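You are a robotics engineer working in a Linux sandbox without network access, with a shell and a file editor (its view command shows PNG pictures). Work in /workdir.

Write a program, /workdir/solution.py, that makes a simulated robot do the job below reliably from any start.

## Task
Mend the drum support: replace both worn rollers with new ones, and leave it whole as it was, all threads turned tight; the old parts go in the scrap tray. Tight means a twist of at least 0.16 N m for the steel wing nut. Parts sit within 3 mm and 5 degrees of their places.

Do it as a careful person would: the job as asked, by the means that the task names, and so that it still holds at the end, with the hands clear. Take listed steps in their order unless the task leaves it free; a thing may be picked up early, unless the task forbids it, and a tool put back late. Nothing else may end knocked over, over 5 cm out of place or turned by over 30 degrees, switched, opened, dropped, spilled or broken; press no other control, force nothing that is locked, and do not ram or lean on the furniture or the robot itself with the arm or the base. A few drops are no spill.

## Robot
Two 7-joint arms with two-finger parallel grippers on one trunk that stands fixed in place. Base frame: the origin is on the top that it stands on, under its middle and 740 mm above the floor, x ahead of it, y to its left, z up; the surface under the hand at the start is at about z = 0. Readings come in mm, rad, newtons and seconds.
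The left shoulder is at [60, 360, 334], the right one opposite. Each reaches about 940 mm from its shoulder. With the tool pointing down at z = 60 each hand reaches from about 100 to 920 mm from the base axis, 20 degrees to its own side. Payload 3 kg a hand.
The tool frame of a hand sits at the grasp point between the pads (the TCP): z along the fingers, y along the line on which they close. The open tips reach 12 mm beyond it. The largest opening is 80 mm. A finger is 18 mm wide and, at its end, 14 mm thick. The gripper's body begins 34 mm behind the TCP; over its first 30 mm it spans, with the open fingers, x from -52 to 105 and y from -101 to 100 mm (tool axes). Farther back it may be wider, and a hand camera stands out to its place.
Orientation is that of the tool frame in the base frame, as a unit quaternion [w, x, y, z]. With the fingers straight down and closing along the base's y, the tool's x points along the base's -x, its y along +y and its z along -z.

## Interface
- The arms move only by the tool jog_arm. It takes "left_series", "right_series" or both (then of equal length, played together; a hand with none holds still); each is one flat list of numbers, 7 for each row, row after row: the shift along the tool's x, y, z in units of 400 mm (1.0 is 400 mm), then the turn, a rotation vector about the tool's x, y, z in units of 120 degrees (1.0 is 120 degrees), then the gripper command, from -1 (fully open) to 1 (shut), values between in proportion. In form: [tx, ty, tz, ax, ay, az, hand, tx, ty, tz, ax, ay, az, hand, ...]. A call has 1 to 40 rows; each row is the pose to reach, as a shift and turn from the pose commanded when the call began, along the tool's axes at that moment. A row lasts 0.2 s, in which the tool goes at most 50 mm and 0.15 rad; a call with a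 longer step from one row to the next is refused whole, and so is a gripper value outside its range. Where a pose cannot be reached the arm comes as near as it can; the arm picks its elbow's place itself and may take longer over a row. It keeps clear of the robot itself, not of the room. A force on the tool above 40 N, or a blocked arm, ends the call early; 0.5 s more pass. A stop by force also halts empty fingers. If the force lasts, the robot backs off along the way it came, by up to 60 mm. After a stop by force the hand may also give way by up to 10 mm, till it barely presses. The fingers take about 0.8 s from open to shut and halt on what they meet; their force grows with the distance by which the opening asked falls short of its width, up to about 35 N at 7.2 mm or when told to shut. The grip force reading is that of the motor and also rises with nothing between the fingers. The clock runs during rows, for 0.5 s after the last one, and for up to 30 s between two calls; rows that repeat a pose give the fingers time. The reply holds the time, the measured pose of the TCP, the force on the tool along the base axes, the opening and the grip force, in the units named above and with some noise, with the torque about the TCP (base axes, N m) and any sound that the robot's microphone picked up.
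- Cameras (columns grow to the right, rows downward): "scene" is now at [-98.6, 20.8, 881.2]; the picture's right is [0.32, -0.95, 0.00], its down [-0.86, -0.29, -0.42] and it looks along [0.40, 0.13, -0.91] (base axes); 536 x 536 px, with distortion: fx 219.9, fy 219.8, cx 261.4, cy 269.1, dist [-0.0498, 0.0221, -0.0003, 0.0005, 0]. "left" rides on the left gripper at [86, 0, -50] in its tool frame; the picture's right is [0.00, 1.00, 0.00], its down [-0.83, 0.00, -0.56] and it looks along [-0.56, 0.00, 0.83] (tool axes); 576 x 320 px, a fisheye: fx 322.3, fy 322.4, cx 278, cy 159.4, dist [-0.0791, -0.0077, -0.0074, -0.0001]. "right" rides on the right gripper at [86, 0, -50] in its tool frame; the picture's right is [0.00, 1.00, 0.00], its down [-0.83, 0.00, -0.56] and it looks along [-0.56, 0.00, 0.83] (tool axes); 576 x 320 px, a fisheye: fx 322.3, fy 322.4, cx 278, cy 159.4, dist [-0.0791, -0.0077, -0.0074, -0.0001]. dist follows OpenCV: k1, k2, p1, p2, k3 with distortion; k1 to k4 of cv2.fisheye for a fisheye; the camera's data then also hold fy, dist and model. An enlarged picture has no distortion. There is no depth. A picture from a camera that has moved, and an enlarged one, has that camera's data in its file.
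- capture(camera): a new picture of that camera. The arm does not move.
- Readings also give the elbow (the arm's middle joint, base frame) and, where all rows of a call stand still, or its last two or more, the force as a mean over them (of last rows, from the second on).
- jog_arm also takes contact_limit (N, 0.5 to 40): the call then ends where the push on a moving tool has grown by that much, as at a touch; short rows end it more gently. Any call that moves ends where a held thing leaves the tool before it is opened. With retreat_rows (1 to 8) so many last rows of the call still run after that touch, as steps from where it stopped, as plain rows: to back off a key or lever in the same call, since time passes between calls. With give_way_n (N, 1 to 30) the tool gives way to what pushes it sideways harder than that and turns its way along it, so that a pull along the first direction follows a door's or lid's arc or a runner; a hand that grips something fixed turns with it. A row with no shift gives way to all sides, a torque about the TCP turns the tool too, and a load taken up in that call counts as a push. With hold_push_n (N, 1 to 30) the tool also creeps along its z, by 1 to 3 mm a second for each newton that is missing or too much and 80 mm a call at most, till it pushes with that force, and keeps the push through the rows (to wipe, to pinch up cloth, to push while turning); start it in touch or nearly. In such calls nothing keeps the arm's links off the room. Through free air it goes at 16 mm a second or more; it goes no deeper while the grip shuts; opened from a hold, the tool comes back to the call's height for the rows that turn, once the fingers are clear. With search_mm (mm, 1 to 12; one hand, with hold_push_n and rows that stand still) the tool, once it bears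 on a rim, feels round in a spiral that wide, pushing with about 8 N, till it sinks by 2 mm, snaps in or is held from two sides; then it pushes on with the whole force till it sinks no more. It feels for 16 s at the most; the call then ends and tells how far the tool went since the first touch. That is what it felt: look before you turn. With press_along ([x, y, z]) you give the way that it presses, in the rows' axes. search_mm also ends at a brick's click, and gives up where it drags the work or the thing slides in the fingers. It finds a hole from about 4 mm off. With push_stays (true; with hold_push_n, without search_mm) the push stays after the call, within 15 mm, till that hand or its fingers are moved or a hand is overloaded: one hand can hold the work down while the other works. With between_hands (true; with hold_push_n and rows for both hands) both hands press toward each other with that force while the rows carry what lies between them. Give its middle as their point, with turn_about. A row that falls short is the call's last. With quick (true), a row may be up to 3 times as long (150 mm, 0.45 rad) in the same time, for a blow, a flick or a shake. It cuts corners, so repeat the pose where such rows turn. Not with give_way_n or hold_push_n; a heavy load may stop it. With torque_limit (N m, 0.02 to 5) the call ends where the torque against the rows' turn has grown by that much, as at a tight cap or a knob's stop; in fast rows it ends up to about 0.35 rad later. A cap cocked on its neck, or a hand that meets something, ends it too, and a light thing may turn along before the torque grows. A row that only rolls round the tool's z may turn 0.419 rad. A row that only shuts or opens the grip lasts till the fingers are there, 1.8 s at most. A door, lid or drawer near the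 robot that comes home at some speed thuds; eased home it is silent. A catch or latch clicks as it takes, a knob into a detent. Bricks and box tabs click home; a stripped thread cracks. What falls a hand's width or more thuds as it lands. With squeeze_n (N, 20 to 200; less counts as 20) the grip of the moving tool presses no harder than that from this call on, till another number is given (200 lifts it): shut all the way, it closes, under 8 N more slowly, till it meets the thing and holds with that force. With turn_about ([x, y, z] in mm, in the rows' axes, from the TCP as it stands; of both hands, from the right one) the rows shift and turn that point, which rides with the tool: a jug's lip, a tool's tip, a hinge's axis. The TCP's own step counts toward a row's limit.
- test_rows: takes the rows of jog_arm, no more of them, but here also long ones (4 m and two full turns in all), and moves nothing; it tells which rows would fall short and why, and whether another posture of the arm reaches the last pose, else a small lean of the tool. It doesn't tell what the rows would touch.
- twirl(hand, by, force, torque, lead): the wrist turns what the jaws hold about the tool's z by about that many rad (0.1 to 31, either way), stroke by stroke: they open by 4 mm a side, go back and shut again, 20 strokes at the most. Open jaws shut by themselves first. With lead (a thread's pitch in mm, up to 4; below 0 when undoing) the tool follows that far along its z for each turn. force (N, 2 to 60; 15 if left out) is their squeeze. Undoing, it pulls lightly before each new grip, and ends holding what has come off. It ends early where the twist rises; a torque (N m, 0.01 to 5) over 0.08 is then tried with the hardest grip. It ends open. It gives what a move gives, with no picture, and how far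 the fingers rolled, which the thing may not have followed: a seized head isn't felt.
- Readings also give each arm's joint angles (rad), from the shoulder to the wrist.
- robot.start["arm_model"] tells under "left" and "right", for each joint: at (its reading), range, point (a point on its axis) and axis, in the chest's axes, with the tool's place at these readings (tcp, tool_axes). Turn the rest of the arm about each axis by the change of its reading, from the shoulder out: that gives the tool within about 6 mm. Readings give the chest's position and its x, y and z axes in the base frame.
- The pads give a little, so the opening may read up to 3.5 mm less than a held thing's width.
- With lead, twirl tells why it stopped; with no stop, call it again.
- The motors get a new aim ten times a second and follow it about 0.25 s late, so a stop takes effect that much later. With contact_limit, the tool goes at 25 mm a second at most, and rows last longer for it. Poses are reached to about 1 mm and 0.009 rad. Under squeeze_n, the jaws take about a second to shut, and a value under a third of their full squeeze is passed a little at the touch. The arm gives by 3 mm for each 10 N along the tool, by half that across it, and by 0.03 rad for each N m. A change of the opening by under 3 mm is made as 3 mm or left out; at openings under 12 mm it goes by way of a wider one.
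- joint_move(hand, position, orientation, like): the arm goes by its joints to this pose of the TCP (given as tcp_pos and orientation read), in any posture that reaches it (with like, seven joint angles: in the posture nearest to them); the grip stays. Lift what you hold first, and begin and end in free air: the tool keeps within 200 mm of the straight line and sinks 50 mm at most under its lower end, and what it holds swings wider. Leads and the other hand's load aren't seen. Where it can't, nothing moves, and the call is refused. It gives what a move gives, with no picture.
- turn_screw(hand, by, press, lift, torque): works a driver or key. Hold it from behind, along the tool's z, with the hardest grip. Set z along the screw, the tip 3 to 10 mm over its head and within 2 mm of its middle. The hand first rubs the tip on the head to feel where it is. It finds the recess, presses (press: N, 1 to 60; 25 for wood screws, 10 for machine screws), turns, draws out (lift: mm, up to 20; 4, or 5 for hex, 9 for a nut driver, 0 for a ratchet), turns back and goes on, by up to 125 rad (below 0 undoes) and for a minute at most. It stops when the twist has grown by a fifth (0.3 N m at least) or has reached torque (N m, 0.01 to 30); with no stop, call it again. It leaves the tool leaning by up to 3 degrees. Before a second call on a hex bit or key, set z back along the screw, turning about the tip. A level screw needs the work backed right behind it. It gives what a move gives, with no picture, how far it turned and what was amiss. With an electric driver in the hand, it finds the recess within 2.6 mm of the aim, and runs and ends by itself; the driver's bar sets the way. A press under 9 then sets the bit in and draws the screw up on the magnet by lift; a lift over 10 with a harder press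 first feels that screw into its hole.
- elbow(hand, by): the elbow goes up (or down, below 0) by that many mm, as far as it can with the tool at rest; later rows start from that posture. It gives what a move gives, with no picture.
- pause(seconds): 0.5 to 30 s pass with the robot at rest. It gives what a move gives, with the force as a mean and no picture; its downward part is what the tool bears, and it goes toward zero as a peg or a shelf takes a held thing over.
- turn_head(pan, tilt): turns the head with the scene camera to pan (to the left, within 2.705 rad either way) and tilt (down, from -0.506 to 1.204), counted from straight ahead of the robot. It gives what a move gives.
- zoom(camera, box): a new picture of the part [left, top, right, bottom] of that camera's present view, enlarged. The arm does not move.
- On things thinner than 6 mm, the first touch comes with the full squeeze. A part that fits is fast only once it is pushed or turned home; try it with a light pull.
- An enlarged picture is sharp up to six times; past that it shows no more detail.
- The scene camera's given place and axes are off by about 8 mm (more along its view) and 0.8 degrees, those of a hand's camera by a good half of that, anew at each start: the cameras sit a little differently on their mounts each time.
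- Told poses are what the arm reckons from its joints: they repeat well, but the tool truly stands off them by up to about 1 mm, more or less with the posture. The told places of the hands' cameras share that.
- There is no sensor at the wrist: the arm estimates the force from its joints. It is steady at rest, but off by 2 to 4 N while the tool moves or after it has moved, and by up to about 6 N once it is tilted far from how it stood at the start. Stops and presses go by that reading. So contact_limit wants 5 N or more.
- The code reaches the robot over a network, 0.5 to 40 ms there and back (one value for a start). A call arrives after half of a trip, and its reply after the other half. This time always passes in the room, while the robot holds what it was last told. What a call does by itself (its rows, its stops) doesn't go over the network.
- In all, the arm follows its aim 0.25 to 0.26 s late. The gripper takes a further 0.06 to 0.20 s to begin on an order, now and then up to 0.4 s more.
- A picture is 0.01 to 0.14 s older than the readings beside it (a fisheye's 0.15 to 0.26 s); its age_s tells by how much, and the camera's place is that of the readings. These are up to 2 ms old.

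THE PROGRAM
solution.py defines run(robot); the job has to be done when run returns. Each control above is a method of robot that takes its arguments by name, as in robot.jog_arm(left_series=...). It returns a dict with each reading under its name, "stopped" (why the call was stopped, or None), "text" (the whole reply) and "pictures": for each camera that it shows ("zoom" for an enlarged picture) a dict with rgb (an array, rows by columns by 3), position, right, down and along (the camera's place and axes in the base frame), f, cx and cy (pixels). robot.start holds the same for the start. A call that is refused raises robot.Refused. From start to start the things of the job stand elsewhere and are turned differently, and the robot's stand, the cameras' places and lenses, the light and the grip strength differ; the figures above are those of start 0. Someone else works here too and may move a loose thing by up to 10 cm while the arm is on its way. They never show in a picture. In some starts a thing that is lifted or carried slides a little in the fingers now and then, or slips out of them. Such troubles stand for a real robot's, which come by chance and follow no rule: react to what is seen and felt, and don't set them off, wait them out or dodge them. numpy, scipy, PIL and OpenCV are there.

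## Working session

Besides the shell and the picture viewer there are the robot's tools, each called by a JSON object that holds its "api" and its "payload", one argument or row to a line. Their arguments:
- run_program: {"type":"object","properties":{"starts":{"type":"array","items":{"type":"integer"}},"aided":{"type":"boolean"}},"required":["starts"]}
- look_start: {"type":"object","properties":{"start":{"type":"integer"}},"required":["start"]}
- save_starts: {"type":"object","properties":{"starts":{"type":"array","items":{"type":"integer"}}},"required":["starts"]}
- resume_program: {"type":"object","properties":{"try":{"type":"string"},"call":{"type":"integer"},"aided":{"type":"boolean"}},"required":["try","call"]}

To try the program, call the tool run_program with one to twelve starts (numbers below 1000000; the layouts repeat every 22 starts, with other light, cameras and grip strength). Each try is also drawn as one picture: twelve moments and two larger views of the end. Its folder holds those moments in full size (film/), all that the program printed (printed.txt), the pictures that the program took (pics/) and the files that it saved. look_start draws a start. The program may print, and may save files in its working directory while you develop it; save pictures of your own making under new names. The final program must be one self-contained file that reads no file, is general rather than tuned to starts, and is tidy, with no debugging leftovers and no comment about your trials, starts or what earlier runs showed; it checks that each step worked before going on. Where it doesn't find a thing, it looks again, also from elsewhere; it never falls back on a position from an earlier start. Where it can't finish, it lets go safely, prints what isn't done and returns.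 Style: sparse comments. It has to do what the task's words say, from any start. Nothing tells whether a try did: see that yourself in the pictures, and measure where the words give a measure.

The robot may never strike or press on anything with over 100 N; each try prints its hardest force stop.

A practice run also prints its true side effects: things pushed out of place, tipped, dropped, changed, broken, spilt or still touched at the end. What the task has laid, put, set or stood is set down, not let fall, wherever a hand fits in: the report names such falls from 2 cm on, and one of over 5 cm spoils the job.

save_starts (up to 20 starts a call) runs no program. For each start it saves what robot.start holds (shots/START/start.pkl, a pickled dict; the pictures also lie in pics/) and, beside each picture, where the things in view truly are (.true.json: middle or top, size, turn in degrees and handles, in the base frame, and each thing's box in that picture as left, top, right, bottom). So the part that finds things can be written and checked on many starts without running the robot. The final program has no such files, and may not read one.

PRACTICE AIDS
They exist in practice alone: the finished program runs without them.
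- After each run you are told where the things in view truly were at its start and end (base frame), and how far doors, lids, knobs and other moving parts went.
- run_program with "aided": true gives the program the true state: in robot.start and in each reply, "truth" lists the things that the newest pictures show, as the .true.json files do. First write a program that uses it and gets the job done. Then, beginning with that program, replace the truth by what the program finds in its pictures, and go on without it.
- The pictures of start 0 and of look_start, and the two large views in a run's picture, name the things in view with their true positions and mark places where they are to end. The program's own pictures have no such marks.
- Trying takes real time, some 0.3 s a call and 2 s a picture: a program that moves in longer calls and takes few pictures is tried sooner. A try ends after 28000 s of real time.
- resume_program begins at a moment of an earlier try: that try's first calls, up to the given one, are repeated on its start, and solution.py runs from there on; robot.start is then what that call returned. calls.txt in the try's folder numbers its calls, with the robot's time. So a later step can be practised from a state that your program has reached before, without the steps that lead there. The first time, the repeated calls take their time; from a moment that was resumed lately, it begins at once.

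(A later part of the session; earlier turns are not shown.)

```bash
cd /workdir; cat src/d_hands.py
```

```text
# ---------------------------------------------------------------- handling

class Hands:
    """Taking, carrying and placing the parts."""

    def __init__(self, room, eyes):
        self.room, self.eyes = room, eyes

    # ---- taking hold

    def grip_poses(self, arm, part, kind, ignore=()):
        """Poses for holding a standing part in the usual way, best first."""
        yaws = None if kind.round else turns_of([part.yaw + FLAT, part.yaw - FLAT] if kind is NUT else [part.yaw], PI)
        below = self.room.mounted() if part.post is not None and not kind.lean else []
        return self.room.rank(arm, stances(part.place, kind, yaws), kind.opening, [part, *below, *ignore],
                              need=4 if part.post is None else 1.5)

    def can_take(self, arm, part, kind, ignore=()):
        return part.standing and len(self.grip_poses(arm, part, kind, ignore)) > 0

    @staticmethod
    def confirm_load(arm):
        kind = arm.load.kind
        if arm.stopped or abs(arm.width - kind.width) > 2.5:
            raise Setback(f"the {kind.name} is not safe in the hand: {arm.stopped or 'it has turned in the jaws'}")

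    def close_on(self, arm, part, pose, width, play):
        """Come down to the pose and shut the jaws on a part of about that width."""
        opening = arm.opening
        part.lost, part.done = True, False
        if arm.feel_down(pose[2], step=4, limit=8):
            self.room.snags[arm].append(pose)
            raise Setback(f"the hand met something on its way down to the {part.kind.name}")
        arm.grip(0)
        if abs(arm.width - width) > play or arm.width < 2.5:
            arm.grip(opening)
            raise Setback(f"the jaws missed the {part.kind.name}")
        part.lost = False

    def grasp(self, arm, part, pose):
        kind = part.kind
        self.close_on(arm, part, pose, kind.width, 2.5)
        square = wrap(pose[3] - FLAT - part.yaw, PI / 4) if kind is NUT else wrap(pose[3] - part.yaw, PI) * (kind is BAR)
        part.stand(footing(pose, kind), part.yaw + square)
        arm.attach(part)

    @staticmethod
    def lift(arm, **options):
        """Raise the held part clear of everything."""
        part = arm.load
        hang = -(arm.load_points() @ arm.aim_axes[2]).min()
        clear = at_height(arm.pose, max(hover(arm.pose)[2], STUD_TOP + 14 + hang))
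        if not arm.move(clear, step=8 if part.post is not None else 15, **options):
            raise Setback(f"the {part.kind.name} does not come up: {arm.stopped}")
        part.post = None

    def take(self, arm, part, kind):
        self.room.engage(arm)
        if part.post is None:
            self.take_loose(arm, part, kind)
        elif kind is NUT:
            self.unscrew(arm, part)
        else:
            part.place = at_height(arm.support.post(part.post), part.place[2])
            pose = self.room.travel(arm, self.grip_poses(arm, part, kind), kind.opening)
            arm.move(at_height(pose, pose[2] + 24), step=12)
            self.grasp(arm, part, pose)
        self.lift(arm)
        self.confirm_load(arm)

    def take_loose(self, arm, part, kind):
        for _ in range(4):
            poses = self.grip_poses(arm, part, kind)
            try:
                pose = self.room.travel(arm, poses, kind.opening)
            except OutOfReach:
                self.room.snags[arm].extend(poses[:24:2])
                raise
            place, yaw = part.place.copy(), part.yaw
            for play in (24, 6):
                if not self.eyes.spot(arm, part, play):
                    part.lost = True
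                    raise Setback(f"the {kind.name} is not where it was")
                turned = 0 if kind.round else wrap(part.yaw - yaw, PI)
                if flat_distance(part.place, place) > 12 or abs(turned) > 0.2:
                    break
                aim = stances(part.place, kind, [pose[3] + turned])[0]
                arm.move(at_height(aim, arm.pose[2]), at_height(aim, part.place[2] + kind.height + 32), step=20, rest=2)
            else:
                return self.grasp(arm, part, aim)
        raise Setback(f"the {kind.name} does not keep still")

    def rough_ways(self, arm, part, ignore=()):
        """Clear ways to take a part however it lies: the pose, the opening, and a pose to draw it out to."""
        room, rows = self.room, rough_grips(part)
        slides = np.vstack([np.zeros(3), *(ring(radius, 0, 8) for radius in (12, 25, 40))]) + 2 * UP
        for row in room.rank(arm, rows, rows[:, 5], ignore, rows[:, 6])[:30]:
            pose, opening = row[:5], row[5]
            if room.way_gap(hand_points(opening, 9), [hover(pose), pose], ignore) > 1:
                body = np.vstack([hand_points(opening - 8, 12), (part.points() - pose[:3]) @ tool_axes(pose)])
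                for out in pose + np.pad(slides, ((0, 0), (0, 2))):
                    if room.way_gap(body, [at_height(pose, out[2]), out, hover(out)], [part, *ignore]) > -2:
                        yield pose, opening, out
                        break

    def take_rough(self, arm, part):
        """True if this arm has taken the part."""
        for _, (pose, opening, out) in zip(range(6), self.rough_ways(arm, part)):
            self.room.engage(arm)
            try:
                self.room.travel(arm, [pose], opening)
            except OutOfReach:
                continue
            arm.move(at_height(pose, min(arm.pose[2], max(pose[2], part.points()[:, 2].max()) + 25)), step=15)
            self.close_on(arm, part, pose, opening / 2, opening / 2 - 1)
            arm.attach(part)
            arm.move(at_height(pose, out[2]), out, step=5)
            self.lift(arm)
            return True
        return False

    def tip_back(self, arm, bar):
        """Pinch a bar that lies on its side so that it stands on edge, and tip it onto its foot. True if this arm has tried."""
        room, way = self.room, -unit(bar.axes[:, 2] * (1, 1, 0))
        if clearance(room.solids([bar]), bar.points() + 25 * way) < 2:
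            return False
        pinches = [at_height(bar.place + bar.axes @ (x, 0, 2.5), 20) for x in (-55, 55)]
        poses = np.array([(*pinch, yaw, 0) for pinch in pinches for yaw in turns_of([bar.yaw], PI)])
        openings = [25, 20, 16, 12, 0, 0, 0, 0, 12, 20, 28, 36, 44, 44, 44, 44]
        pushes = [0, 0, 0, 0, 0, 0, 0, 0, 6, 13, 20, 27, 34, 37, 40, 43]
        sweep = np.outer(pushes, [*way, 0, 0]) + np.outer(np.interp(range(16), (0, 4, 7, 13), (0, 7, 8, 12)), [*UP, 0, 0])
        for pose in room.rank(arm, poses, 44, [bar]):
            if room.way_gap(hand_points(44, 9), [pose, pose + sweep[-1]], [bar]) > 2:
                room.engage(arm)
                room.travel(arm, [pose], 44)
                arm.move(at_height(pose, 50), step=15)
                bar.place, bar.lost = bar.place + 15 * way, True
                if not arm.feel_down(pose[2], step=4, limit=8):
                    arm.play(pose + sweep, openings)
                self.release(arm, 44)
                return True
        return False

    # ---- letting go

    @staticmethod
    def release(arm, opening):
        arm.load = None
        arm.grip(opening)
        arm.move(at_height(arm.pose, arm.pose[2] + 24), step=8)
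        arm.move(at_height(arm.pose, max(CRUISE, arm.pose[2])))

    @staticmethod
    def lower(arm, z):
        """Lower the held part till it bears. Return how far above z that was."""
        for _ in range(4):
            before = arm.pose[2]
            if not arm.feel_down(z - 5) or arm.pose[2] < z + 2.5 or arm.pose[2] > before - 2.2:
                break
            arm.move(at_height(arm.pose, arm.pose[2] + 1.5))
        arm.stopped = None
        return arm.tcp[2] - z

    def set_down(self, arm, pose, floor, opening):
        part = arm.load
        if not arm.move(at_height(pose, arm.pose[2]), at_height(pose, pose[2] + 36), step=20):
            raise Setback(f"the {part.kind.name} met something on its way down")
        high = self.lower(arm, pose[2])
        part.place, part.axes = arm.carried(pose)
        if part.standing and high > 10:
            self.room.ground[flat_distance(self.room.ground, part.place) < 45, 2] = 0
            raise Setback(f"something lies under the {part.kind.name}")
        part.lost = not part.standing or abs(high) > 6
        if not part.lost:
            part.stand(at_height(part.place, floor), part.yaw)
        self.release(arm, opening)

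    def set_aside(self, arm, takers=()):
        """Put the held part on a bare spot, as near to upright as can be, where the takers (arm, kind) can have it."""
        room, part = self.room, arm.load
        kind, yaw = part.kind, arm.pose[3]
        part.place, part.axes = arm.carried(arm.pose)
        lean = arm.pose[4] if part.standing else righting(part, *arm.pose[3:])[0]
        opening = min(80, max(kind.opening, arm.width + 16))
        load, hand = (points @ tool_axes([0, 0, 0, 0, lean]).T for points in (arm.load_points(), hand_points(arm.width, 20)))
        foot = at_height((load.min(0) + load.max(0)) / 2, min(load[:, 2].min(), hand[:, 2].min()))
        along, doubts = yaw + wrap(room.support.yaw - yaw, PI), 0
        for yaws in np.array([[along], [yaw], [yaw + 0.8], [yaw - 0.8]]) if kind is BAR else [np.arange(-5.0, 5.0, PI / 24)]:
            outline = np.vstack([ring(kind.reach + 12 * (not part.standing), 10), 10 * UP])
            if kind is BAR:
                outline = ((load - foot) * (1, 1 if part.crest @ part.axes[:, 2] > 0.7 else 4, 1)) @ spin(yaws[0]).T
            for spot in room.bare_spots(outline, [arm, *(taker for taker, _ in takers)]):
                poses = room.rank(arm, np.column_stack([spot - spin(yaws) @ foot, yaws, np.full(len(yaws), lean)]), opening)
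                if not len(poses):
                    continue
                there = Part(kind, spot, part.yaw + poses[0, 3] - yaw)
                if not all(self.can_take(taker, there, way) for taker, way in takers):
                    continue
                try:
                    pose = room.travel(arm, poses[:1])
                except OutOfReach:
                    continue
                if doubts == 5 or self.eyes.is_bare(arm, spot + np.vstack([outline * (1, 1, 0), grid(span(36, 6), span(36, 6), [0])])):
                    return self.set_down(arm, pose, 0.0, opening)
                doubts += 1
        raise Trouble(f"there is no room on the table for the {kind.name}")

    def free(self, arm):
        """Put down safely whatever the hand holds, and take the hand out from among the things."""
        part = arm.load
        if part:
            for _ in range(2):
                if arm.load and part.post is None:
                    with suppress(Trouble):
                        self.lift(arm, contact_limit=12)  # the jaws may have shut on a post instead
                        self.set_aside(arm)
            if arm.load:
                self.lower(arm, 15)
                part.place, part.axes = arm.carried(arm.pose)
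                self.release(arm, min(80, max(part.kind.opening, arm.width + 12)))
            part.lost = True
        if arm.pose[2] < CRUISE - 3:
            arm.move(hover(arm.pose), step=10)

    # ---- putting parts on the posts

    def thread(self, arm, place, seat, yaw):
        """Lower the held part over the post at place till its foot is at seat."""
        part = arm.load
        for _ in range(3):
            self.eyes.held(arm)
            pose = np.array([0, 0, 0, yaw, np.clip(righting(part, *arm.pose[3:])[0], arm.pose[4] - 0.3, arm.pose[4] + 0.3)])
            pose[:3] = place - arm.carried(pose)[0]
            goal, top = pose[2] + seat, pose[2] + STUD_TOP + 5
            arm.move(at_height(pose, max(arm.pose[2], top)), at_height(pose, top), step=8)
            for feels in range(4):
                self.confirm_load(arm)
                high = self.lower(arm, goal)
                self.confirm_load(arm)
                if abs(high) < (3.5 if part.kind is NUT else 5.5):
                    return
                if feels < 3:
                    arm.play([arm.pose] * 3, 0, hold_push_n=7, search_mm=5, press_along=(arm.aim_axes.T @ -UP).tolist())
                    arm.move(np.array([*arm.pose[:2], arm.pose[2] + 1, *pose[3:]]))
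            arm.move(at_height(arm.pose, top + 12), step=8, rest=2)
            arm.trim()
        raise Setback(f"the {part.kind.name} does not go on")

    def put_on(self, arm, part, post):
        room, kind = self.room, part.kind
        place = arm.support.post(post)
        there = Part(kind, place + UP * kind.seat, arm.support.yaw, post)
        poses = self.grip_poses(arm, there, kind)
        if kind is BAR:
            flipped = np.cos(part.yaw + poses[:, 3] - arm.pose[3] - there.yaw) < 0
            poses = poses[np.argsort(flipped, kind="stable")]
        pose = room.travel(arm, poses)
        self.thread(arm, place, kind.seat, pose[3])
        part.stand(there.place, there.yaw)
        part.post, part.done = post, True
        self.release(arm, kind.opening)

    # ---- the wing nuts

    def roll_range(self, arm, place):
        """The widest run of yaws through which the hand can turn over a post."""
        poses = stances(at_height(place, NUT.seat), NUT, np.arange(-5.2, 5.2, 0.05))
        room, gap = self.room.check(arm, poses, hand_points(60, 25), self.room.solids(self.room.mounted()))
        good = np.concatenate([[0], (room > 0.1) & (gap > 5), [0]])
        runs = np.flatnonzero(np.diff(good)).reshape(-1, 2)
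        if not len(runs):
            return np.zeros(2)
        first, end = runs[np.diff(runs).argmax()]
        return poses[[first, end - 1], 3]

    def over_nut(self, arm, place, grip_yaw, opening=None):
        """Go over a post at that yaw or its opposite. Return the pose, and the lower end of a half turn that holds it."""
        low, high = self.roll_range(arm, place)
        starts = np.arange(low, high - PI, 0.02)
        into = (grip_yaw - starts) % PI
        scores = np.minimum(np.minimum(starts - low, high - PI - starts), 0.4) + np.minimum(into, 1.7) - 3 * np.maximum(into - 2.9, 0)
        order = np.argsort(-scores)
        pose = self.room.travel(arm, stances(place, NUT, (starts + into)[order]), opening)
        return pose, starts[order][np.abs((starts + into)[order] - pose[3]) < 0.01][0]

    def turn_nut(self, arm, yaw, **options):
        """Roll the hand to yaw, following the thread. True if nothing stopped it."""
        nut, before = arm.load, arm.pose[3]
        free = arm.move(arm.pose + (yaw - before) * np.array([0, 0, THREAD_PITCH / (2 * PI), 1, 0]), **options)
        turned = arm.pose[3] - before
        nut.stand(nut.place + UP * turned * THREAD_PITCH / (2 * PI), nut.yaw + turned)
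        return free

    def swing_back(self, arm, yaw):
        """Let go of the nut, roll to yaw and grip it again."""
        pose = stances(arm.load.place, NUT, [yaw])[0]
        rows = np.vstack([arm.pose, between(arm.pose, pose, 5, 0.4)])
        half = len(rows) // 2 + 1
        if not (arm.play(rows[:half], 56) and arm.play([*rows[half:], pose, pose], [56] * (len(rows) - half + 1) + [0])):
            raise Setback("the hand was stopped at a wing nut")
        self.confirm_load(arm)
        arm.attach(arm.load)

    def unscrew(self, arm, nut):
        nut.place = at_height(arm.support.post(nut.post), nut.place[2])
        pose, start = self.over_nut(arm, nut.place, nut.yaw + FLAT, 56)
        arm.move(at_height(pose, pose[2] + 24), step=12)
        self.grasp(arm, nut, pose)
        for stroke in range(20):
            if nut.place[2] > NUT.seat + 7:
                pose, z = arm.pose, arm.tcp[2]
                arm.move(at_height(pose, pose[2] + 4), rest=2)
                if arm.tcp[2] - z > 2.2:
                    return
                arm.move(pose)
            if stroke:
                self.swing_back(arm, start)
            self.turn_nut(arm, start + PI, turn=0.39 if stroke else 0.2, torque_limit=1.2)
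        raise Setback("a wing nut does not come off")

    def screw_on(self, arm, nut, post):
        place = arm.support.post(post)
        grip = arm.support.yaw + arm.pose[3] - nut.yaw
        pose, start = self.over_nut(arm, place + UP * NUT.seat, grip)
        self.thread(arm, place, NUT.seat + 9, pose[3])
        nut.stand(place + UP * (NUT.seat + 9), arm.support.yaw)
        nut.post, stalls = post, 0
        while nut.place[2] > NUT.seat - 3 and stalls < 3:
            left = nut.place[2] - NUT.seat
            if self.turn_nut(arm, start, turn=0.39 if left > 1.6 else 0.06, torque_limit=0.8):
                self.confirm_load(arm)
                self.swing_back(arm, start + PI)
            elif nut.place[2] < NUT.seat + 1:
                nut.done = True
                return self.release(arm, 56)
            else:
                stalls += 1
        raise Setback("a wing nut does not come tight")

    # ---- the scrap tray

    def tray_poses(self, arm, kind):
        """Poses for standing a roller, held in that way, in a free end of the tray."""
        tray = self.room.tray
        inside = [part for part in self.room.resting() if tray.holds(part.centre)]
        spots = tray.centre + grid([-38, -34, -30, 30, 34, 38] if inside else [-35, 35], [0], [Tray.FLOOR]) @ spin(tray.yaw).T
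        space = clearance([tray.solid()] + [part.solid() for part in inside], spots[:, None] + WORN.shape.points)
        poses = [stances(spot, kind, np.arange(-5.0, 5.0, PI / 36)) for spot in spots]
        space = np.repeat(space, len(poses[0]))
        return self.room.rank(arm, np.vstack(poses)[space > 2], WORN.width + 8, bonus=3 * np.minimum(space[space > 2], 8))

    def into_tray(self, arm, kind):
        room, part = self.room, arm.load
        for _ in range(4):
            tray = room.tray
            pose = room.travel(arm, self.tray_poses(arm, kind))
            if not self.eyes.spot_tray(self.eyes.cameras.capture(arm)):
                self.set_aside(arm, [(arm, kind)])
                return self.eyes.visit_tray()
            if flat_distance(room.tray.centre, tray.centre) < 2 and abs(wrap(room.tray.yaw - tray.yaw, PI)) < 0.03:
                self.eyes.held(arm)
                pose[:3] += footing(pose, kind) - arm.carried(pose)[0]
                self.set_down(arm, pose, Tray.FLOOR, WORN.width + 8)
                part.done = not part.lost
                return
        raise Setback("the scrap tray does not keep still")
```

```bash
cd /workdir; cat src/e_job.py
```

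```text
# ---------------------------------------------------------------- the job

Step = namedtuple("Step", "text action")


class Job:
    def __init__(self, robot):
        self.room = Room([Arm(robot, "left"), Arm(robot, "right")])
        self.eyes = Eyes(robot, self.room)
        self.hands = Hands(self.room, self.eyes)
        self.worker, self.checked = None, False
        self.worn, self.fittings = [], []

    def prepare(self):
        room, eyes = self.room, self.eyes
        eyes.survey()
        far, near = sorted(room.arms, key=lambda arm: -flat_distance(room.support.centre, arm.chain.shoulder))
        eyes.first_look(far)
        eyes.gauge(far)
        eyes.align(far.support)
        yaws = eyes.gauge(near)
        support = room.support = near.support
        nuts = [Part(NUT, support.post(i) + UP * NUT.seat, yaws[i], i) for i in (0, 1)]
        bar = Part(BAR, support.centre + UP * BAR.seat, support.yaw, 0.5)
        sleeves, self.worn = ([Part(kind, support.post(i) + UP * kind.seat, 0.0, i) for i in (0, 1)] for kind in (SLEEVE, WORN))
        new = [Part(NEW, place) for place in eyes.rollers]
        room.parts = [*nuts, bar, *sleeves, *self.worn, *new]
        self.fittings = [*zip(new, (0, 1)), *zip(sleeves, (0, 1)), (bar, 0.5), *zip(nuts, (0, 1))]
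        eyes.visit_tray()
        self.worker = max(room.arms, key=lambda arm: self.fitness(arm, new))

    def fitness(self, arm, new):
        """How much of the job this arm can do alone."""
        hands, posts = self.hands, [self.room.support.post(i) for i in (0, 1)]
        turns = min(np.ptp(hands.roll_range(arm, post)) for post in posts) > 1.25 * PI
        reaches = sum(hands.can_take(arm, part, NEW) for part in new) + 2 * (len(hands.tray_poses(arm, upright(WORN))) > 0)
        return 100 * turns + reaches - flat_distance(np.array(posts), arm.chain.shoulder).max() / 300

    def taker(self, part):
        """The arm that is to put the part in its place, and the way in which it holds it."""
        if part.kind is not WORN:
            return self.worker, part.kind
        ways = [(arm, WORN._replace(lean=lean)) for lean in (0.0, 0.42) for arm in (self.worker, self.room.other(self.worker))]
        return next((way for way in ways if len(self.hands.tray_poses(*way))), ways[0])

    # ---- steps

    def remove(self, part):
        taker = self.taker(part)
        self.hands.take(self.worker, part, part.kind)
        self.hands.set_aside(self.worker, [taker])

    def shift(self, part, depth=0):
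        """Move a loose part to where its taker can have it, turning it toward upright."""
        hands, taker = self.hands, self.taker(part)
        arms = taker[0], self.room.other(taker[0])
        for arm in arms:
            for kind in (upright(part.kind), part.kind):
                if hands.can_take(arm, part, kind):
                    hands.take(arm, part, kind)
                    return hands.set_aside(arm, [taker])
        on_side = part.kind is BAR and part.axes[2, 2] < 0.3 and part.points()[:, 2].max() < 33
        if on_side and any(hands.tip_back(arm, part) for arm in arms):
            return self.eyes.inspect(part, part.centre, 16)
        for arm in arms:
            if hands.take_rough(arm, part):
                hands.set_aside(arm, [taker])
                part.lost = True
                return self.eyes.inspect(part, part.centre, 16)
        if part.kind is WORN and self.room.tray.holds(part.centre):
            part.done = True
        else:
            self.make_room(part, depth)

    def make_room(self, part, depth):
        """Move away what keeps the hands from a part."""
        room = self.room
        near = [other for other in room.resting([part]) if other.solid()(part.points()).min() < 70]
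        mounted = sorted(room.mounted(), key=lambda other: -other.place[2])
        groups = [[other] for other in near if other.post is None and depth < 2] + [near + mounted] * bool(set(near) & set(mounted))
        for group in groups:
            if any(next(self.hands.rough_ways(arm, part, group), None) for arm in room.arms):
                return self.remove(mounted[0]) if len(group) > 1 else self.shift(group[0], depth + 1)
        raise Trouble(f"no hand can get at the {part.kind.name}")

    def scrap(self, part):
        arm, kind = self.taker(part)
        if not self.hands.can_take(arm, part, kind):
            return self.shift(part)
        self.hands.take(arm, part, kind)
        self.hands.into_tray(arm, kind)

    def fit(self, part, post):
        hands, arm, kind = self.hands, self.worker, part.kind
        if not hands.can_take(arm, part, kind):
            arm, there = self.room.other(arm), Part(kind, self.room.support.post(post) + UP * kind.seat, 0.0, post)
            if not (kind is NEW and hands.can_take(arm, part, kind) and hands.can_take(arm, there, kind)):
                return self.shift(part)
        hands.take(arm, part, kind)
        if kind is NUT:
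            hands.screw_on(arm, part, post)
        else:
            hands.put_on(arm, part, post)

    def check(self):
        """Look over the finished work."""
        room, eyes = self.room, self.eyes
        if not (eyes.whole(self.worker) or eyes.whole(room.other(self.worker))):
            raise Trouble("the support does not look as it should")
        for part in self.worn:
            arm = eyes.visit_tray()
            if part.standing and not eyes.spot(arm, part, 12):
                eyes.find(part)
            part.done = room.tray.holds(part.centre)
        self.checked = all(part.done for part in self.worn)

    def steps(self):
        """What is still to do, in its order."""
        room = self.room
        for part in room.parts:
            if part.lost:
                yield Step(f"find the {part.kind.name}", partial(self.eyes.find, part))
            elif part.post is None and not part.done and (part.place[2] > 1 or not part.standing):
                yield Step(f"stand the {part.kind.name} on the table", partial(self.shift, part))
        lowest = min([part.place[2] for part in room.mounted() if not part.done], default=np.inf)
        for part in sorted(room.mounted(), key=lambda part: -part.place[2]):
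            if not part.done or part.place[2] > lowest + 3:
                yield Step(f"take off the {part.kind.name}", partial(self.remove, part))
        for part in self.worn:
            if not part.done:
                yield Step("put the worn roller in the scrap tray", partial(self.scrap, part))
        for part, post in self.fittings:
            if not part.done:
                yield Step(f"fit the {part.kind.name}", partial(self.fit, part, post))
        if not self.checked:
            yield Step("check the work", self.check)

    def work(self):
        self.prepare()
        setbacks = 0
        for _ in range(70):
            step = next(self.steps(), None)
            if step is None:
                return
            print("Next:", step.text)
            try:
                step.action()
            except Setback as setback:
                print("Setback:", setback)
                setbacks += 1
                if setbacks == 14:
                    break
                for arm in self.room.arms * 2:
                    with suppress(Setback):
                        self.hands.free(arm)
        raise Trouble("too much has gone wrong")

    def withdraw(self):
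        for action in (self.hands.free, self.room.park):
            for arm in self.room.arms:
                try:
                    action(arm)
                except Trouble as trouble:
                    print("While withdrawing:", trouble)


def run(robot):
    job = Job(robot)
    try:
        job.work()
        print("The drum support is mended.")
    except (Trouble, robot.Refused) as trouble:
        print(f"Stopped: {trouble}.")
        print("Not done:", "; ".join(step.text for step in job.steps()) if job.fittings else "the whole job")
    if job.room.support:
        job.withdraw()
```

```bash
cd /workdir; cat src/c_eyes.py
```

```text
# ---------------------------------------------------------------- looking

class Cameras:
    """Takes pictures with an arm's camera, or with the head's for None, and corrects them for how it sits."""

    def __init__(self, robot, arms):
        self.robot, self.errors, self.tables = robot, {}, {}
        self.first = {arm: self.view(robot.start["pictures"][self.name(arm)], arm) for arm in (None, *arms)}

    @staticmethod
    def name(arm):
        return arm.name if arm else "scene"

    def view(self, picture, arm):
        view = View(picture, arm.tcp, arm.axes, arm.width) if arm else View(picture)
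        colour = table_colour(view.rgb, 0.02 if view.model else 0.25)
        if colour is None:
            colour = self.tables.get(arm, self.tables.get(None, np.zeros(3)))
        view.arm, view.table, self.tables[arm] = arm, colour, colour
        return view.corrected(self.errors.get(arm, np.zeros(6)))

    def capture(self, arm):
        return self.view(self.robot.capture(camera=self.name(arm))["pictures"][self.name(arm)], arm)

    def enlarge(self, arm, middle, half):
        width, height = self.first[arm].rgb.shape[1::-1]
        u, v = int(np.clip(middle[0], half, width - 1 - half)), int(np.clip(middle[1], 40, height - 41))
        tall = min(half, v, height - 1 - v)
        reply = self.robot.zoom(camera=self.name(arm), box=[u - half, v - tall, u + half, v + tall])
        return self.view(reply["pictures"]["zoom"], arm)

    def zoom(self, arm, point, radius):
        """An enlarged picture of what lies within radius of the point."""
        first = self.first[arm]
        point = first.tcp + first.tool @ arm.axes.T @ (point - arm.tcp)
        lens = first.corrected(self.errors.get(arm, np.zeros(6)))
        return self.enlarge(arm, lens.project(point), int(np.clip(radius * lens.scale(point), 48, 159)))


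class Eyes:
    """Moves the cameras about and keeps the room's picture of the things up to date."""

    def __init__(self, robot, room):
        self.room, self.cameras = room, Cameras(robot, room.arms)
        self.head_views, self.hand_views, self.rollers = [], [], []

    # ---- points of view

    def overview(self):
        """Pictures from the head of all of the table that the arms reach."""
        room = self.room
        for arm in room.arms:
            room.park(arm)
        views = [self.cameras.capture(None)]
        pixels = views[0].project(room.ground[(room.off_shoulders(room.ground) < 850) & (room.ground[:, 3] > 20), :3] * (1, 1, 0))
        low, size = pixels.min(0) - 8, np.ptp(pixels, axis=0) + 16
        tiles = np.ceil(size / 200)
        for tile in grid(*map(np.arange, tiles)):
            views.append(self.cameras.enlarge(None, low + (tile + 0.5) * size / tiles, int((size / tiles).max() / 2) + 8))
        return views

    def look_round(self, arm, point, height, count, radius=None, earlier=(), leeway=60):
        """Pictures of the point from several sides: wide ones, or enlarged to the radius."""
        room = self.room
        room.engage(arm)
        poses, off = outlooks(point, height, 0 if radius else 45, leeway)
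        lenses = poses[:, :3] + tool_axes(poses) @ (86, 0, -50)
        probes = np.broadcast_to(point + ring(9, 5, 4), (len(poses), 4, 3))
        clear = unblocked(union(*room.solids()), probes, lenses[:, None], np.arange(14, 110, 4.0)).mean(1)
        views, yaws = [], list(earlier)
        for _ in range(count):
            apart = np.min([np.full(len(poses), 2.2)] + [np.abs(wrap(poses[:, 3] - yaw)) for yaw in yaws], 0)
            try:
                room.travel(arm, room.rank(arm, poses, 80, bonus=25 * apart + 35 * clear - 0.25 * off), opening=80)
            except OutOfReach:
                break
            yaws.append(arm.pose[3])
            views.append(self.cameras.zoom(arm, point, radius) if radius else self.cameras.capture(arm))
        return views

    def look_with_either(self, point, height, count, radius=None):
        """As look_round, with the arm that is handier for it."""
        def bother(arm):
            return abs(flat_distance(point, arm.chain.shoulder) - 480) + 150 * arm.parked
        for leeway in (60, 120):
            for arm in sorted(self.room.arms, key=bother):
                views = self.look_round(arm, point, height, count, radius, leeway=leeway)
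                if views:
                    return views
        return []

    def lookouts(self, start):
        """Points spread over the table, the nearest to start first."""
        ground = self.room.ground
        points = ground[(self.room.off_shoulders(ground) < 720) & (ground[:, 3] > 110), :3] * (1, 1, 0)
        while len(points):
            point = points[flat_distance(points, start).argmin()]
            points = points[flat_distance(points, point) > 240]
            yield point

    # ---- the things at the start

    def chart(self):
        """Find the things in the pictures so far, and name those that are missing."""
        room = self.room
        head_views = [view.corrected(self.cameras.errors.get(None, np.zeros(6))) for view in self.head_views]
        views, missing = head_views + self.hand_views, []
        room.ground = table_top(head_views)
        coarse = room.ground[:, :3] * (1, 1, 0)
        fine = (coarse[:, None] + grid([0, 8], [0, 8], [0])).reshape(-1, 3)
        yaws = np.arange(60) * PI / 30
        score, place, yaw = locate(views, SUPPORT_SWATCHES, fine, yaws)
        room.support = Support(place, yaw)
        if score < 0.72:
            missing.append("drum support")
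        score, place, yaw = locate(views, TRAY_SWATCHES, fine, yaws[:30])
        room.tray = Tray(place, yaw) if score > 0.8 else None
        if not room.tray:
            missing.append("scrap tray")
        score, place, yaw = locate(views, LEAFLET_SWATCHES, coarse[(room.ground[:, 2] < 1) & (room.ground[:, 3] > 30)], yaws[30:])
        room.leaflet = Leaflet(place - 5 * heading(yaw + PI / 2), yaw) if score > 0.7 else None
        fine = fine[clearance(room.solids() + room.trunk, fine[:, None] + UP * 15) > 18]
        self.rollers = []
        for _ in range(2):
            score, place, _ = locate(views[1:] or views, ROLLER_SWATCHES, fine, [0])
            if score > 0.66:
                self.rollers.append(place)
                fine = fine[flat_distance(fine, place) > 50]
        return missing + ["new roller"] * (2 - len(self.rollers))

    def survey(self):
        room = self.room
        self.head_views = [self.cameras.first[None]]
        self.chart()
        self.head_views = self.overview()
        missing = self.chart()
        for point in self.lookouts(room.support.centre):
            if not missing:
                break
            self.hand_views += self.look_with_either(point, 330, 2)
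            missing = self.chart()
        if missing:
            raise Trouble("not to be found: " + ", ".join(missing))

    def align(self, support):
        """Turn the head's pictures so that they agree with where a hand has seen the support."""
        eye = self.head_views[0].position
        seen, true = (unit(each.centre + 60 * UP - eye) for each in (self.room.support, support))
        self.cameras.errors[None] = self.cameras.errors.get(None, np.zeros(6)) + np.r_[0, 0, 0, np.cross(seen, true)]
        before = self.room.tray, self.rollers
        if self.chart():
            self.room.tray, self.rollers = before
        self.room.support = support

    def first_look(self, arm):
        support = self.room.support
        for _ in range(3):
            views = self.look_round(arm, support.centre + 60 * UP, 300, 1, earlier=[arm.pose[3]] * (not arm.parked))
            if views:
                places = support.centre + grid(span(64, 8), span(64, 8), [0])
                score, place, yaw = locate(views, SUPPORT_SWATCHES, places, support.yaw + span(0.1, 0.05))
                if score > 0.7:
                    return self.align(Support(place, yaw))

    def gauge(self, arm):
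        """Look at both ends of the whole support, to learn where it and the hand's camera truly are.

        Returns the yaws of the wing nuts.
        """
        sights, yaws = [], {0: [], 1: []}
        for _ in range(2):
            for post, height in ((0, 185), (0, CRUISE), (1, CRUISE), (1, 185)):
                for view in self.look_round(arm, self.room.support.post(post) + 70 * UP, height, 1, 60, yaws[post]):
                    sights.append((view, post))
                    yaws[post].append(arm.pose[3])
            if all(yaws.values()):
                support, error, score = calibrate(sights, self.room.support)
                if score > 0.45:
                    break
        else:
            raise Trouble(f"the {arm.name} hand's camera does not make out the support")
        arm.support, self.cameras.errors[arm] = support, error
        nuts = []
        for post in (0, 1):
            views = [view.corrected(error) for view, seen in sights if seen == post]
            centre = support.post(post) + UP * NUT.seat + NUT.shape.middle
            axes = match(views, NUT.shape, spin(np.arange(24) * PI / 24), centre, np.zeros((1, 3)), [0.5, 0.5, 0.5, 0.003, 0.003, 0.2])[0][1]
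            nuts.append(math.atan2(axes[1, 0], axes[0, 0]))
        return nuts

    # ---- checks before and after a step

    def spot_tray(self, view):
        """Find the tray again, also where it has been moved."""
        room = self.room
        loads = [placed(arm.load.kind.shape.solid, *arm.carried(arm.pose)) for arm in room.arms if arm.load]

        def fit(place, yaw):
            return match([view], Tray.SHAPE, spin(yaw + span(0.08, 0.02)), place + Tray.SHAPE.middle, grid(span(20, 1.5), span(20, 1.5), [0]),
                         [4, 4, 0.3, 0.003, 0.003, 0.05], loads, pitch=1.5, tries=5, finest=1.5)[0]
        found = fit(room.tray.centre, room.tray.yaw)
        if found[0] < 0.5:
            places = room.tray.centre + grid(span(136, 8), span(136, 8), [0])
            score, place, yaw = locate([view], TRAY_SWATCHES, places, np.arange(30) * PI / 30)
            found = max(found, fit(place, yaw), key=lambda result: result[0])
            if found[0] < 0.38:
                if score > 0.6:
                    room.move_tray(Tray(place, yaw))
                return False
        room.move_tray(Tray(found[2], math.atan2(found[1][1, 0], found[1][0, 0])))
        return True

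    def visit_tray(self):
        """Take a close look at the tray. Returns the arm that hovers over it."""
        for height in (190, 260, 340):
            for view in self.look_with_either(self.room.tray.centre, height, 1):
                if self.spot_tray(view):
                    return view.arm
        raise Trouble("the scrap tray is not to be seen")

    def is_bare(self, arm, points):
        """Whether nothing lies on the table at the points, as far as the hand's camera sees them."""
        view = self.cameras.capture(arm)
        solids = self.room.solids() + [placed(arm.load.kind.shape.solid, *arm.carried(arm.pose))]
        seen = view.shows(points, [lambda points, solid=solid: solid(points) - 4 for solid in solids])
        return (sample(tint(view, "table"), view.project(points))[seen] < 0.3).sum() < 3 + 0.1 * seen.sum()

    def spot(self, arm, part, play):
        """Find a standing part again within play of its place."""
        kind, solids = part.kind, self.room.solids([part])
        view = self.cameras.zoom(arm, part.centre, kind.reach + play + 8)
        yaws = [0] if kind.round else span(0.12, 0.02) if kind is BAR else span(PI / 2, 0.12)
        score, axes, place = match([view], kind.shape, spin(part.yaw + np.array(yaws)), part.centre,
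                                   grid(span(play, 1.5), span(play, 1.5), [0]), [4, 4, 0.2, 0.003, 0.003, 0.1], solids)[0]
        if self.credit([view], kind, score, axes, place, solids) < 1:
            return False
        part.stand(at_height(place, part.place[2]), part.yaw + wrap(math.atan2(axes[1, 0], axes[0, 0]) - part.yaw, PI))
        return True

    def held(self, arm):
        """See how a standing part sits in the jaws, in case it has slid."""
        kind, frame = arm.load.kind, spin(arm.pose[3])
        place, axes = arm.carried(arm.pose)
        centre = place + axes @ kind.shape.middle
        view = self.cameras.zoom(arm, centre, min(kind.reach + 14, 60))
        turns = rotation(np.outer(span(0.3, 0.1), frame[:, 1])) @ axes
        score, seen_axes, seen = match([view], kind.shape, turns, centre, grid(span(10, 1), span(2, 1), span(10, 1)) @ frame.T,
                                       [3, 1.5, 3, 0.01, 0.1, 0.03], pitch=0.6, frame=frame, finest=0.6, tries=4)[0]
        if score < 0.3:
            raise Setback(f"the {kind.name} does not sit in the jaws as it should")
        shift = frame @ ((seen - place) @ frame * (1, 0, 1))
        # One picture tells little along its line of sight, or along the bar.
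        unsure = frame[:, 0] if kind is BAR else unit(centre - view.position)
        shift -= unsure * np.clip(0.7 * (shift @ unsure), -1.5, 1.5)
        pitch = Rotation.from_matrix(seen_axes @ axes.T).as_rotvec() @ frame[:, 1]
        arm.load.place, arm.load.axes = place + shift, rotation(frame[:, 1] * pitch * (abs(pitch) > 0.025)) @ axes
        arm.attach(arm.load)

    def whole(self, arm):
        """Whether both ends of the support look as they should, with black rollers."""
        support, stack = arm.support, stack_shape()
        for post in (0, 1):
            views = self.look_round(arm, support.post(post) + 70 * UP, CRUISE, 1, 60)
            axes = spin(support.yaw + PI * (1 - post))
            _, score = fit_edges(lambda shift: [(view, stack, axes, support.post(post) + shift) for view in views], [1, 1, 1], (2, 1.5, 1.2))
            others = self.room.solids([part for part in self.room.mounted() if part.kind is NEW])
            if score < 0.35 or tinted(views, NEW, axes, support.post(post) + UP * NEW.seat, others) < 0.4:
                return False
        return True

    # ---- finding a part that has gone astray

    @staticmethod
    def credit(views, kind, score, axes, place, solids):
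        """How believable a match is by its edges, its tint and its footing; 1 is enough."""
        points = place + kind.shape.points @ axes.T
        gap = min(points[:, 2].min(), clearance([*solids], points))
        share = tinted(views, kind, axes, place, solids) / (0.15 if kind is NUT else 0.4)
        return (score - 0.02 * max(abs(gap) - 4, 0)) * min(share, 1) / (0.35 if kind is NUT else 0.4)

    def others(self, part):
        """The points of known things that might pass for the part."""
        room = self.room
        things = [other for other in room.resting([part]) if other.kind is part.kind] + [room.leaflet]
        return [thing.points() for thing in things if thing]

    def examine(self, views, part, centre, play, pitch):
        """The likeliest way in which the part lies within play of centre: credit, axes and place."""
        kind, solids = part.kind, self.room.solids([part])
        if kind is BAR:
            centre, yaw, slope = lie_of_bar(views, centre, self.others(part))
            angles = grid(yaw + span(0.03, 0.03), span(0.05, 0.05) - slope, np.arange(20) * PI / 10)
            turns = Rotation.from_euler("ZYX", angles).as_matrix()
            shifts = grid(span(16, 4), span(9, 3), span(12, 3)) @ spin(yaw).T
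        else:
            turns = any_turns(kind)
            shifts = grid(span(play, 2 * pitch), span(play, 2 * pitch), span(min(play, 12), 2 * pitch))
        results = match(views, kind.shape, turns, centre, shifts, [5, 5, 5, 0.3, 0.3, 0.3], solids, pitch, 6, finest=min(pitch, 1.5))
        return max(((self.credit(views, kind, *result, solids), *result[1:]) for result in results), key=lambda result: result[0])

    def guesses(self, views, part):
        """Where the views may show the part, likeliest first."""
        room, kind = self.room, part.kind
        solids = room.solids([part]) + room.trunk
        ground = room.ground[room.ground[:, 3] > 25, :3] * (1, 1, 0)
        places = (ground[:, None] + grid([0, 5.3, 10.7], [0, 5.3, 10.7], [20 if kind.lean else 10])).reshape(-1, 3)
        places = places[clearance(solids, places[:, None]) > 4]
        above = room.support.centre + grid(span(140, 5), span(65, 5) + 17, np.arange(28, 115, 7)) @ spin(room.support.yaw).T
        footing = clearance(solids, above[:, None] - UP * places[0, 2] * np.array([0, 1])[:, None])
        on_post = np.min([flat_distance(above, room.support.post(i)) for i in (0, 1)], 0) < 4
        places = np.vstack([places, above[on_post | (np.abs(footing) < 5)]])
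        if views[0].arm:
            places = places[flat_distance(places, np.mean([view.tcp for view in views], 0)) < 300]
        results = []
        for vote, place in suspects(views, kind, places, self.others(part), solids)[:2 if kind is BAR else 7]:
            if all(np.linalg.norm(place - centre) > kind.reach for credit, centre in results if credit > 0.9):
                showing = [view for view in views if kind is BAR or view.shows(place[None], solids, start=14)[0]]
                if showing:
                    credit, axes, found = self.examine(showing, part, place, *((28, 2.0) if kind.lean else (15, 1.5)))
                    results.append((credit * vote / 0.8, found + axes @ kind.shape.middle if credit > 0.6 else place))
        return [centre for credit, centre in sorted(results, key=lambda result: -result[0])]

    def inspect(self, part, centre, play):
        """Look closely for the part near centre, and take its pose if it is there."""
        room, kind = self.room, part.kind
        radius = None if kind is BAR else kind.reach + play + 8
        views = self.look_with_either(centre, max(CRUISE, centre[2] + 55) + 30 * (kind is BAR), 3, radius)
        if not views:
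            return False
        credit, axes, place = self.examine(views, part, centre, play, 1.5 if kind.reach > 25 else 1.0)
        if credit < 1:
            return False
        part.lay(place, axes)
        part.lost, part.post = False, None
        if part.standing:
            floors = [z for z in (0, PLATE_TOP, Tray.FLOOR * room.tray.holds(part.place)) if abs(part.place[2] - z) < 3]
            part.stand(at_height(part.place, floors[-1] if floors else part.place[2]), part.yaw)
            for post in [0.5] if kind is BAR else [0, 1]:
                if flat_distance(part.place, room.support.post(post)) < 4 and PLATE_TOP + 5 < part.place[2] < STUD_TOP - 3:
                    part.post = post
        return True

    def searches(self, start):
        yield self.look_with_either(start, 200, 3)
        yield self.overview()[1:]
        for point in self.lookouts(start):
            yield self.look_with_either(point, 200, 3)

    def find(self, part):
        """Search round the place where the part was last known, and then all over the table."""
        part.lost, tried = True, []
        for views in self.searches(at_height(part.place, 20)):
            guesses = self.guesses(views, part) if views else []
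            for centre in [centre for centre in guesses if sum(np.linalg.norm(centre - old) < 12 for old in tried) < 2][:3]:
                tried.append(centre)
                if self.inspect(part, centre, 12):
                    return
        raise Trouble(f"the {part.kind.name} is not to be found")
```

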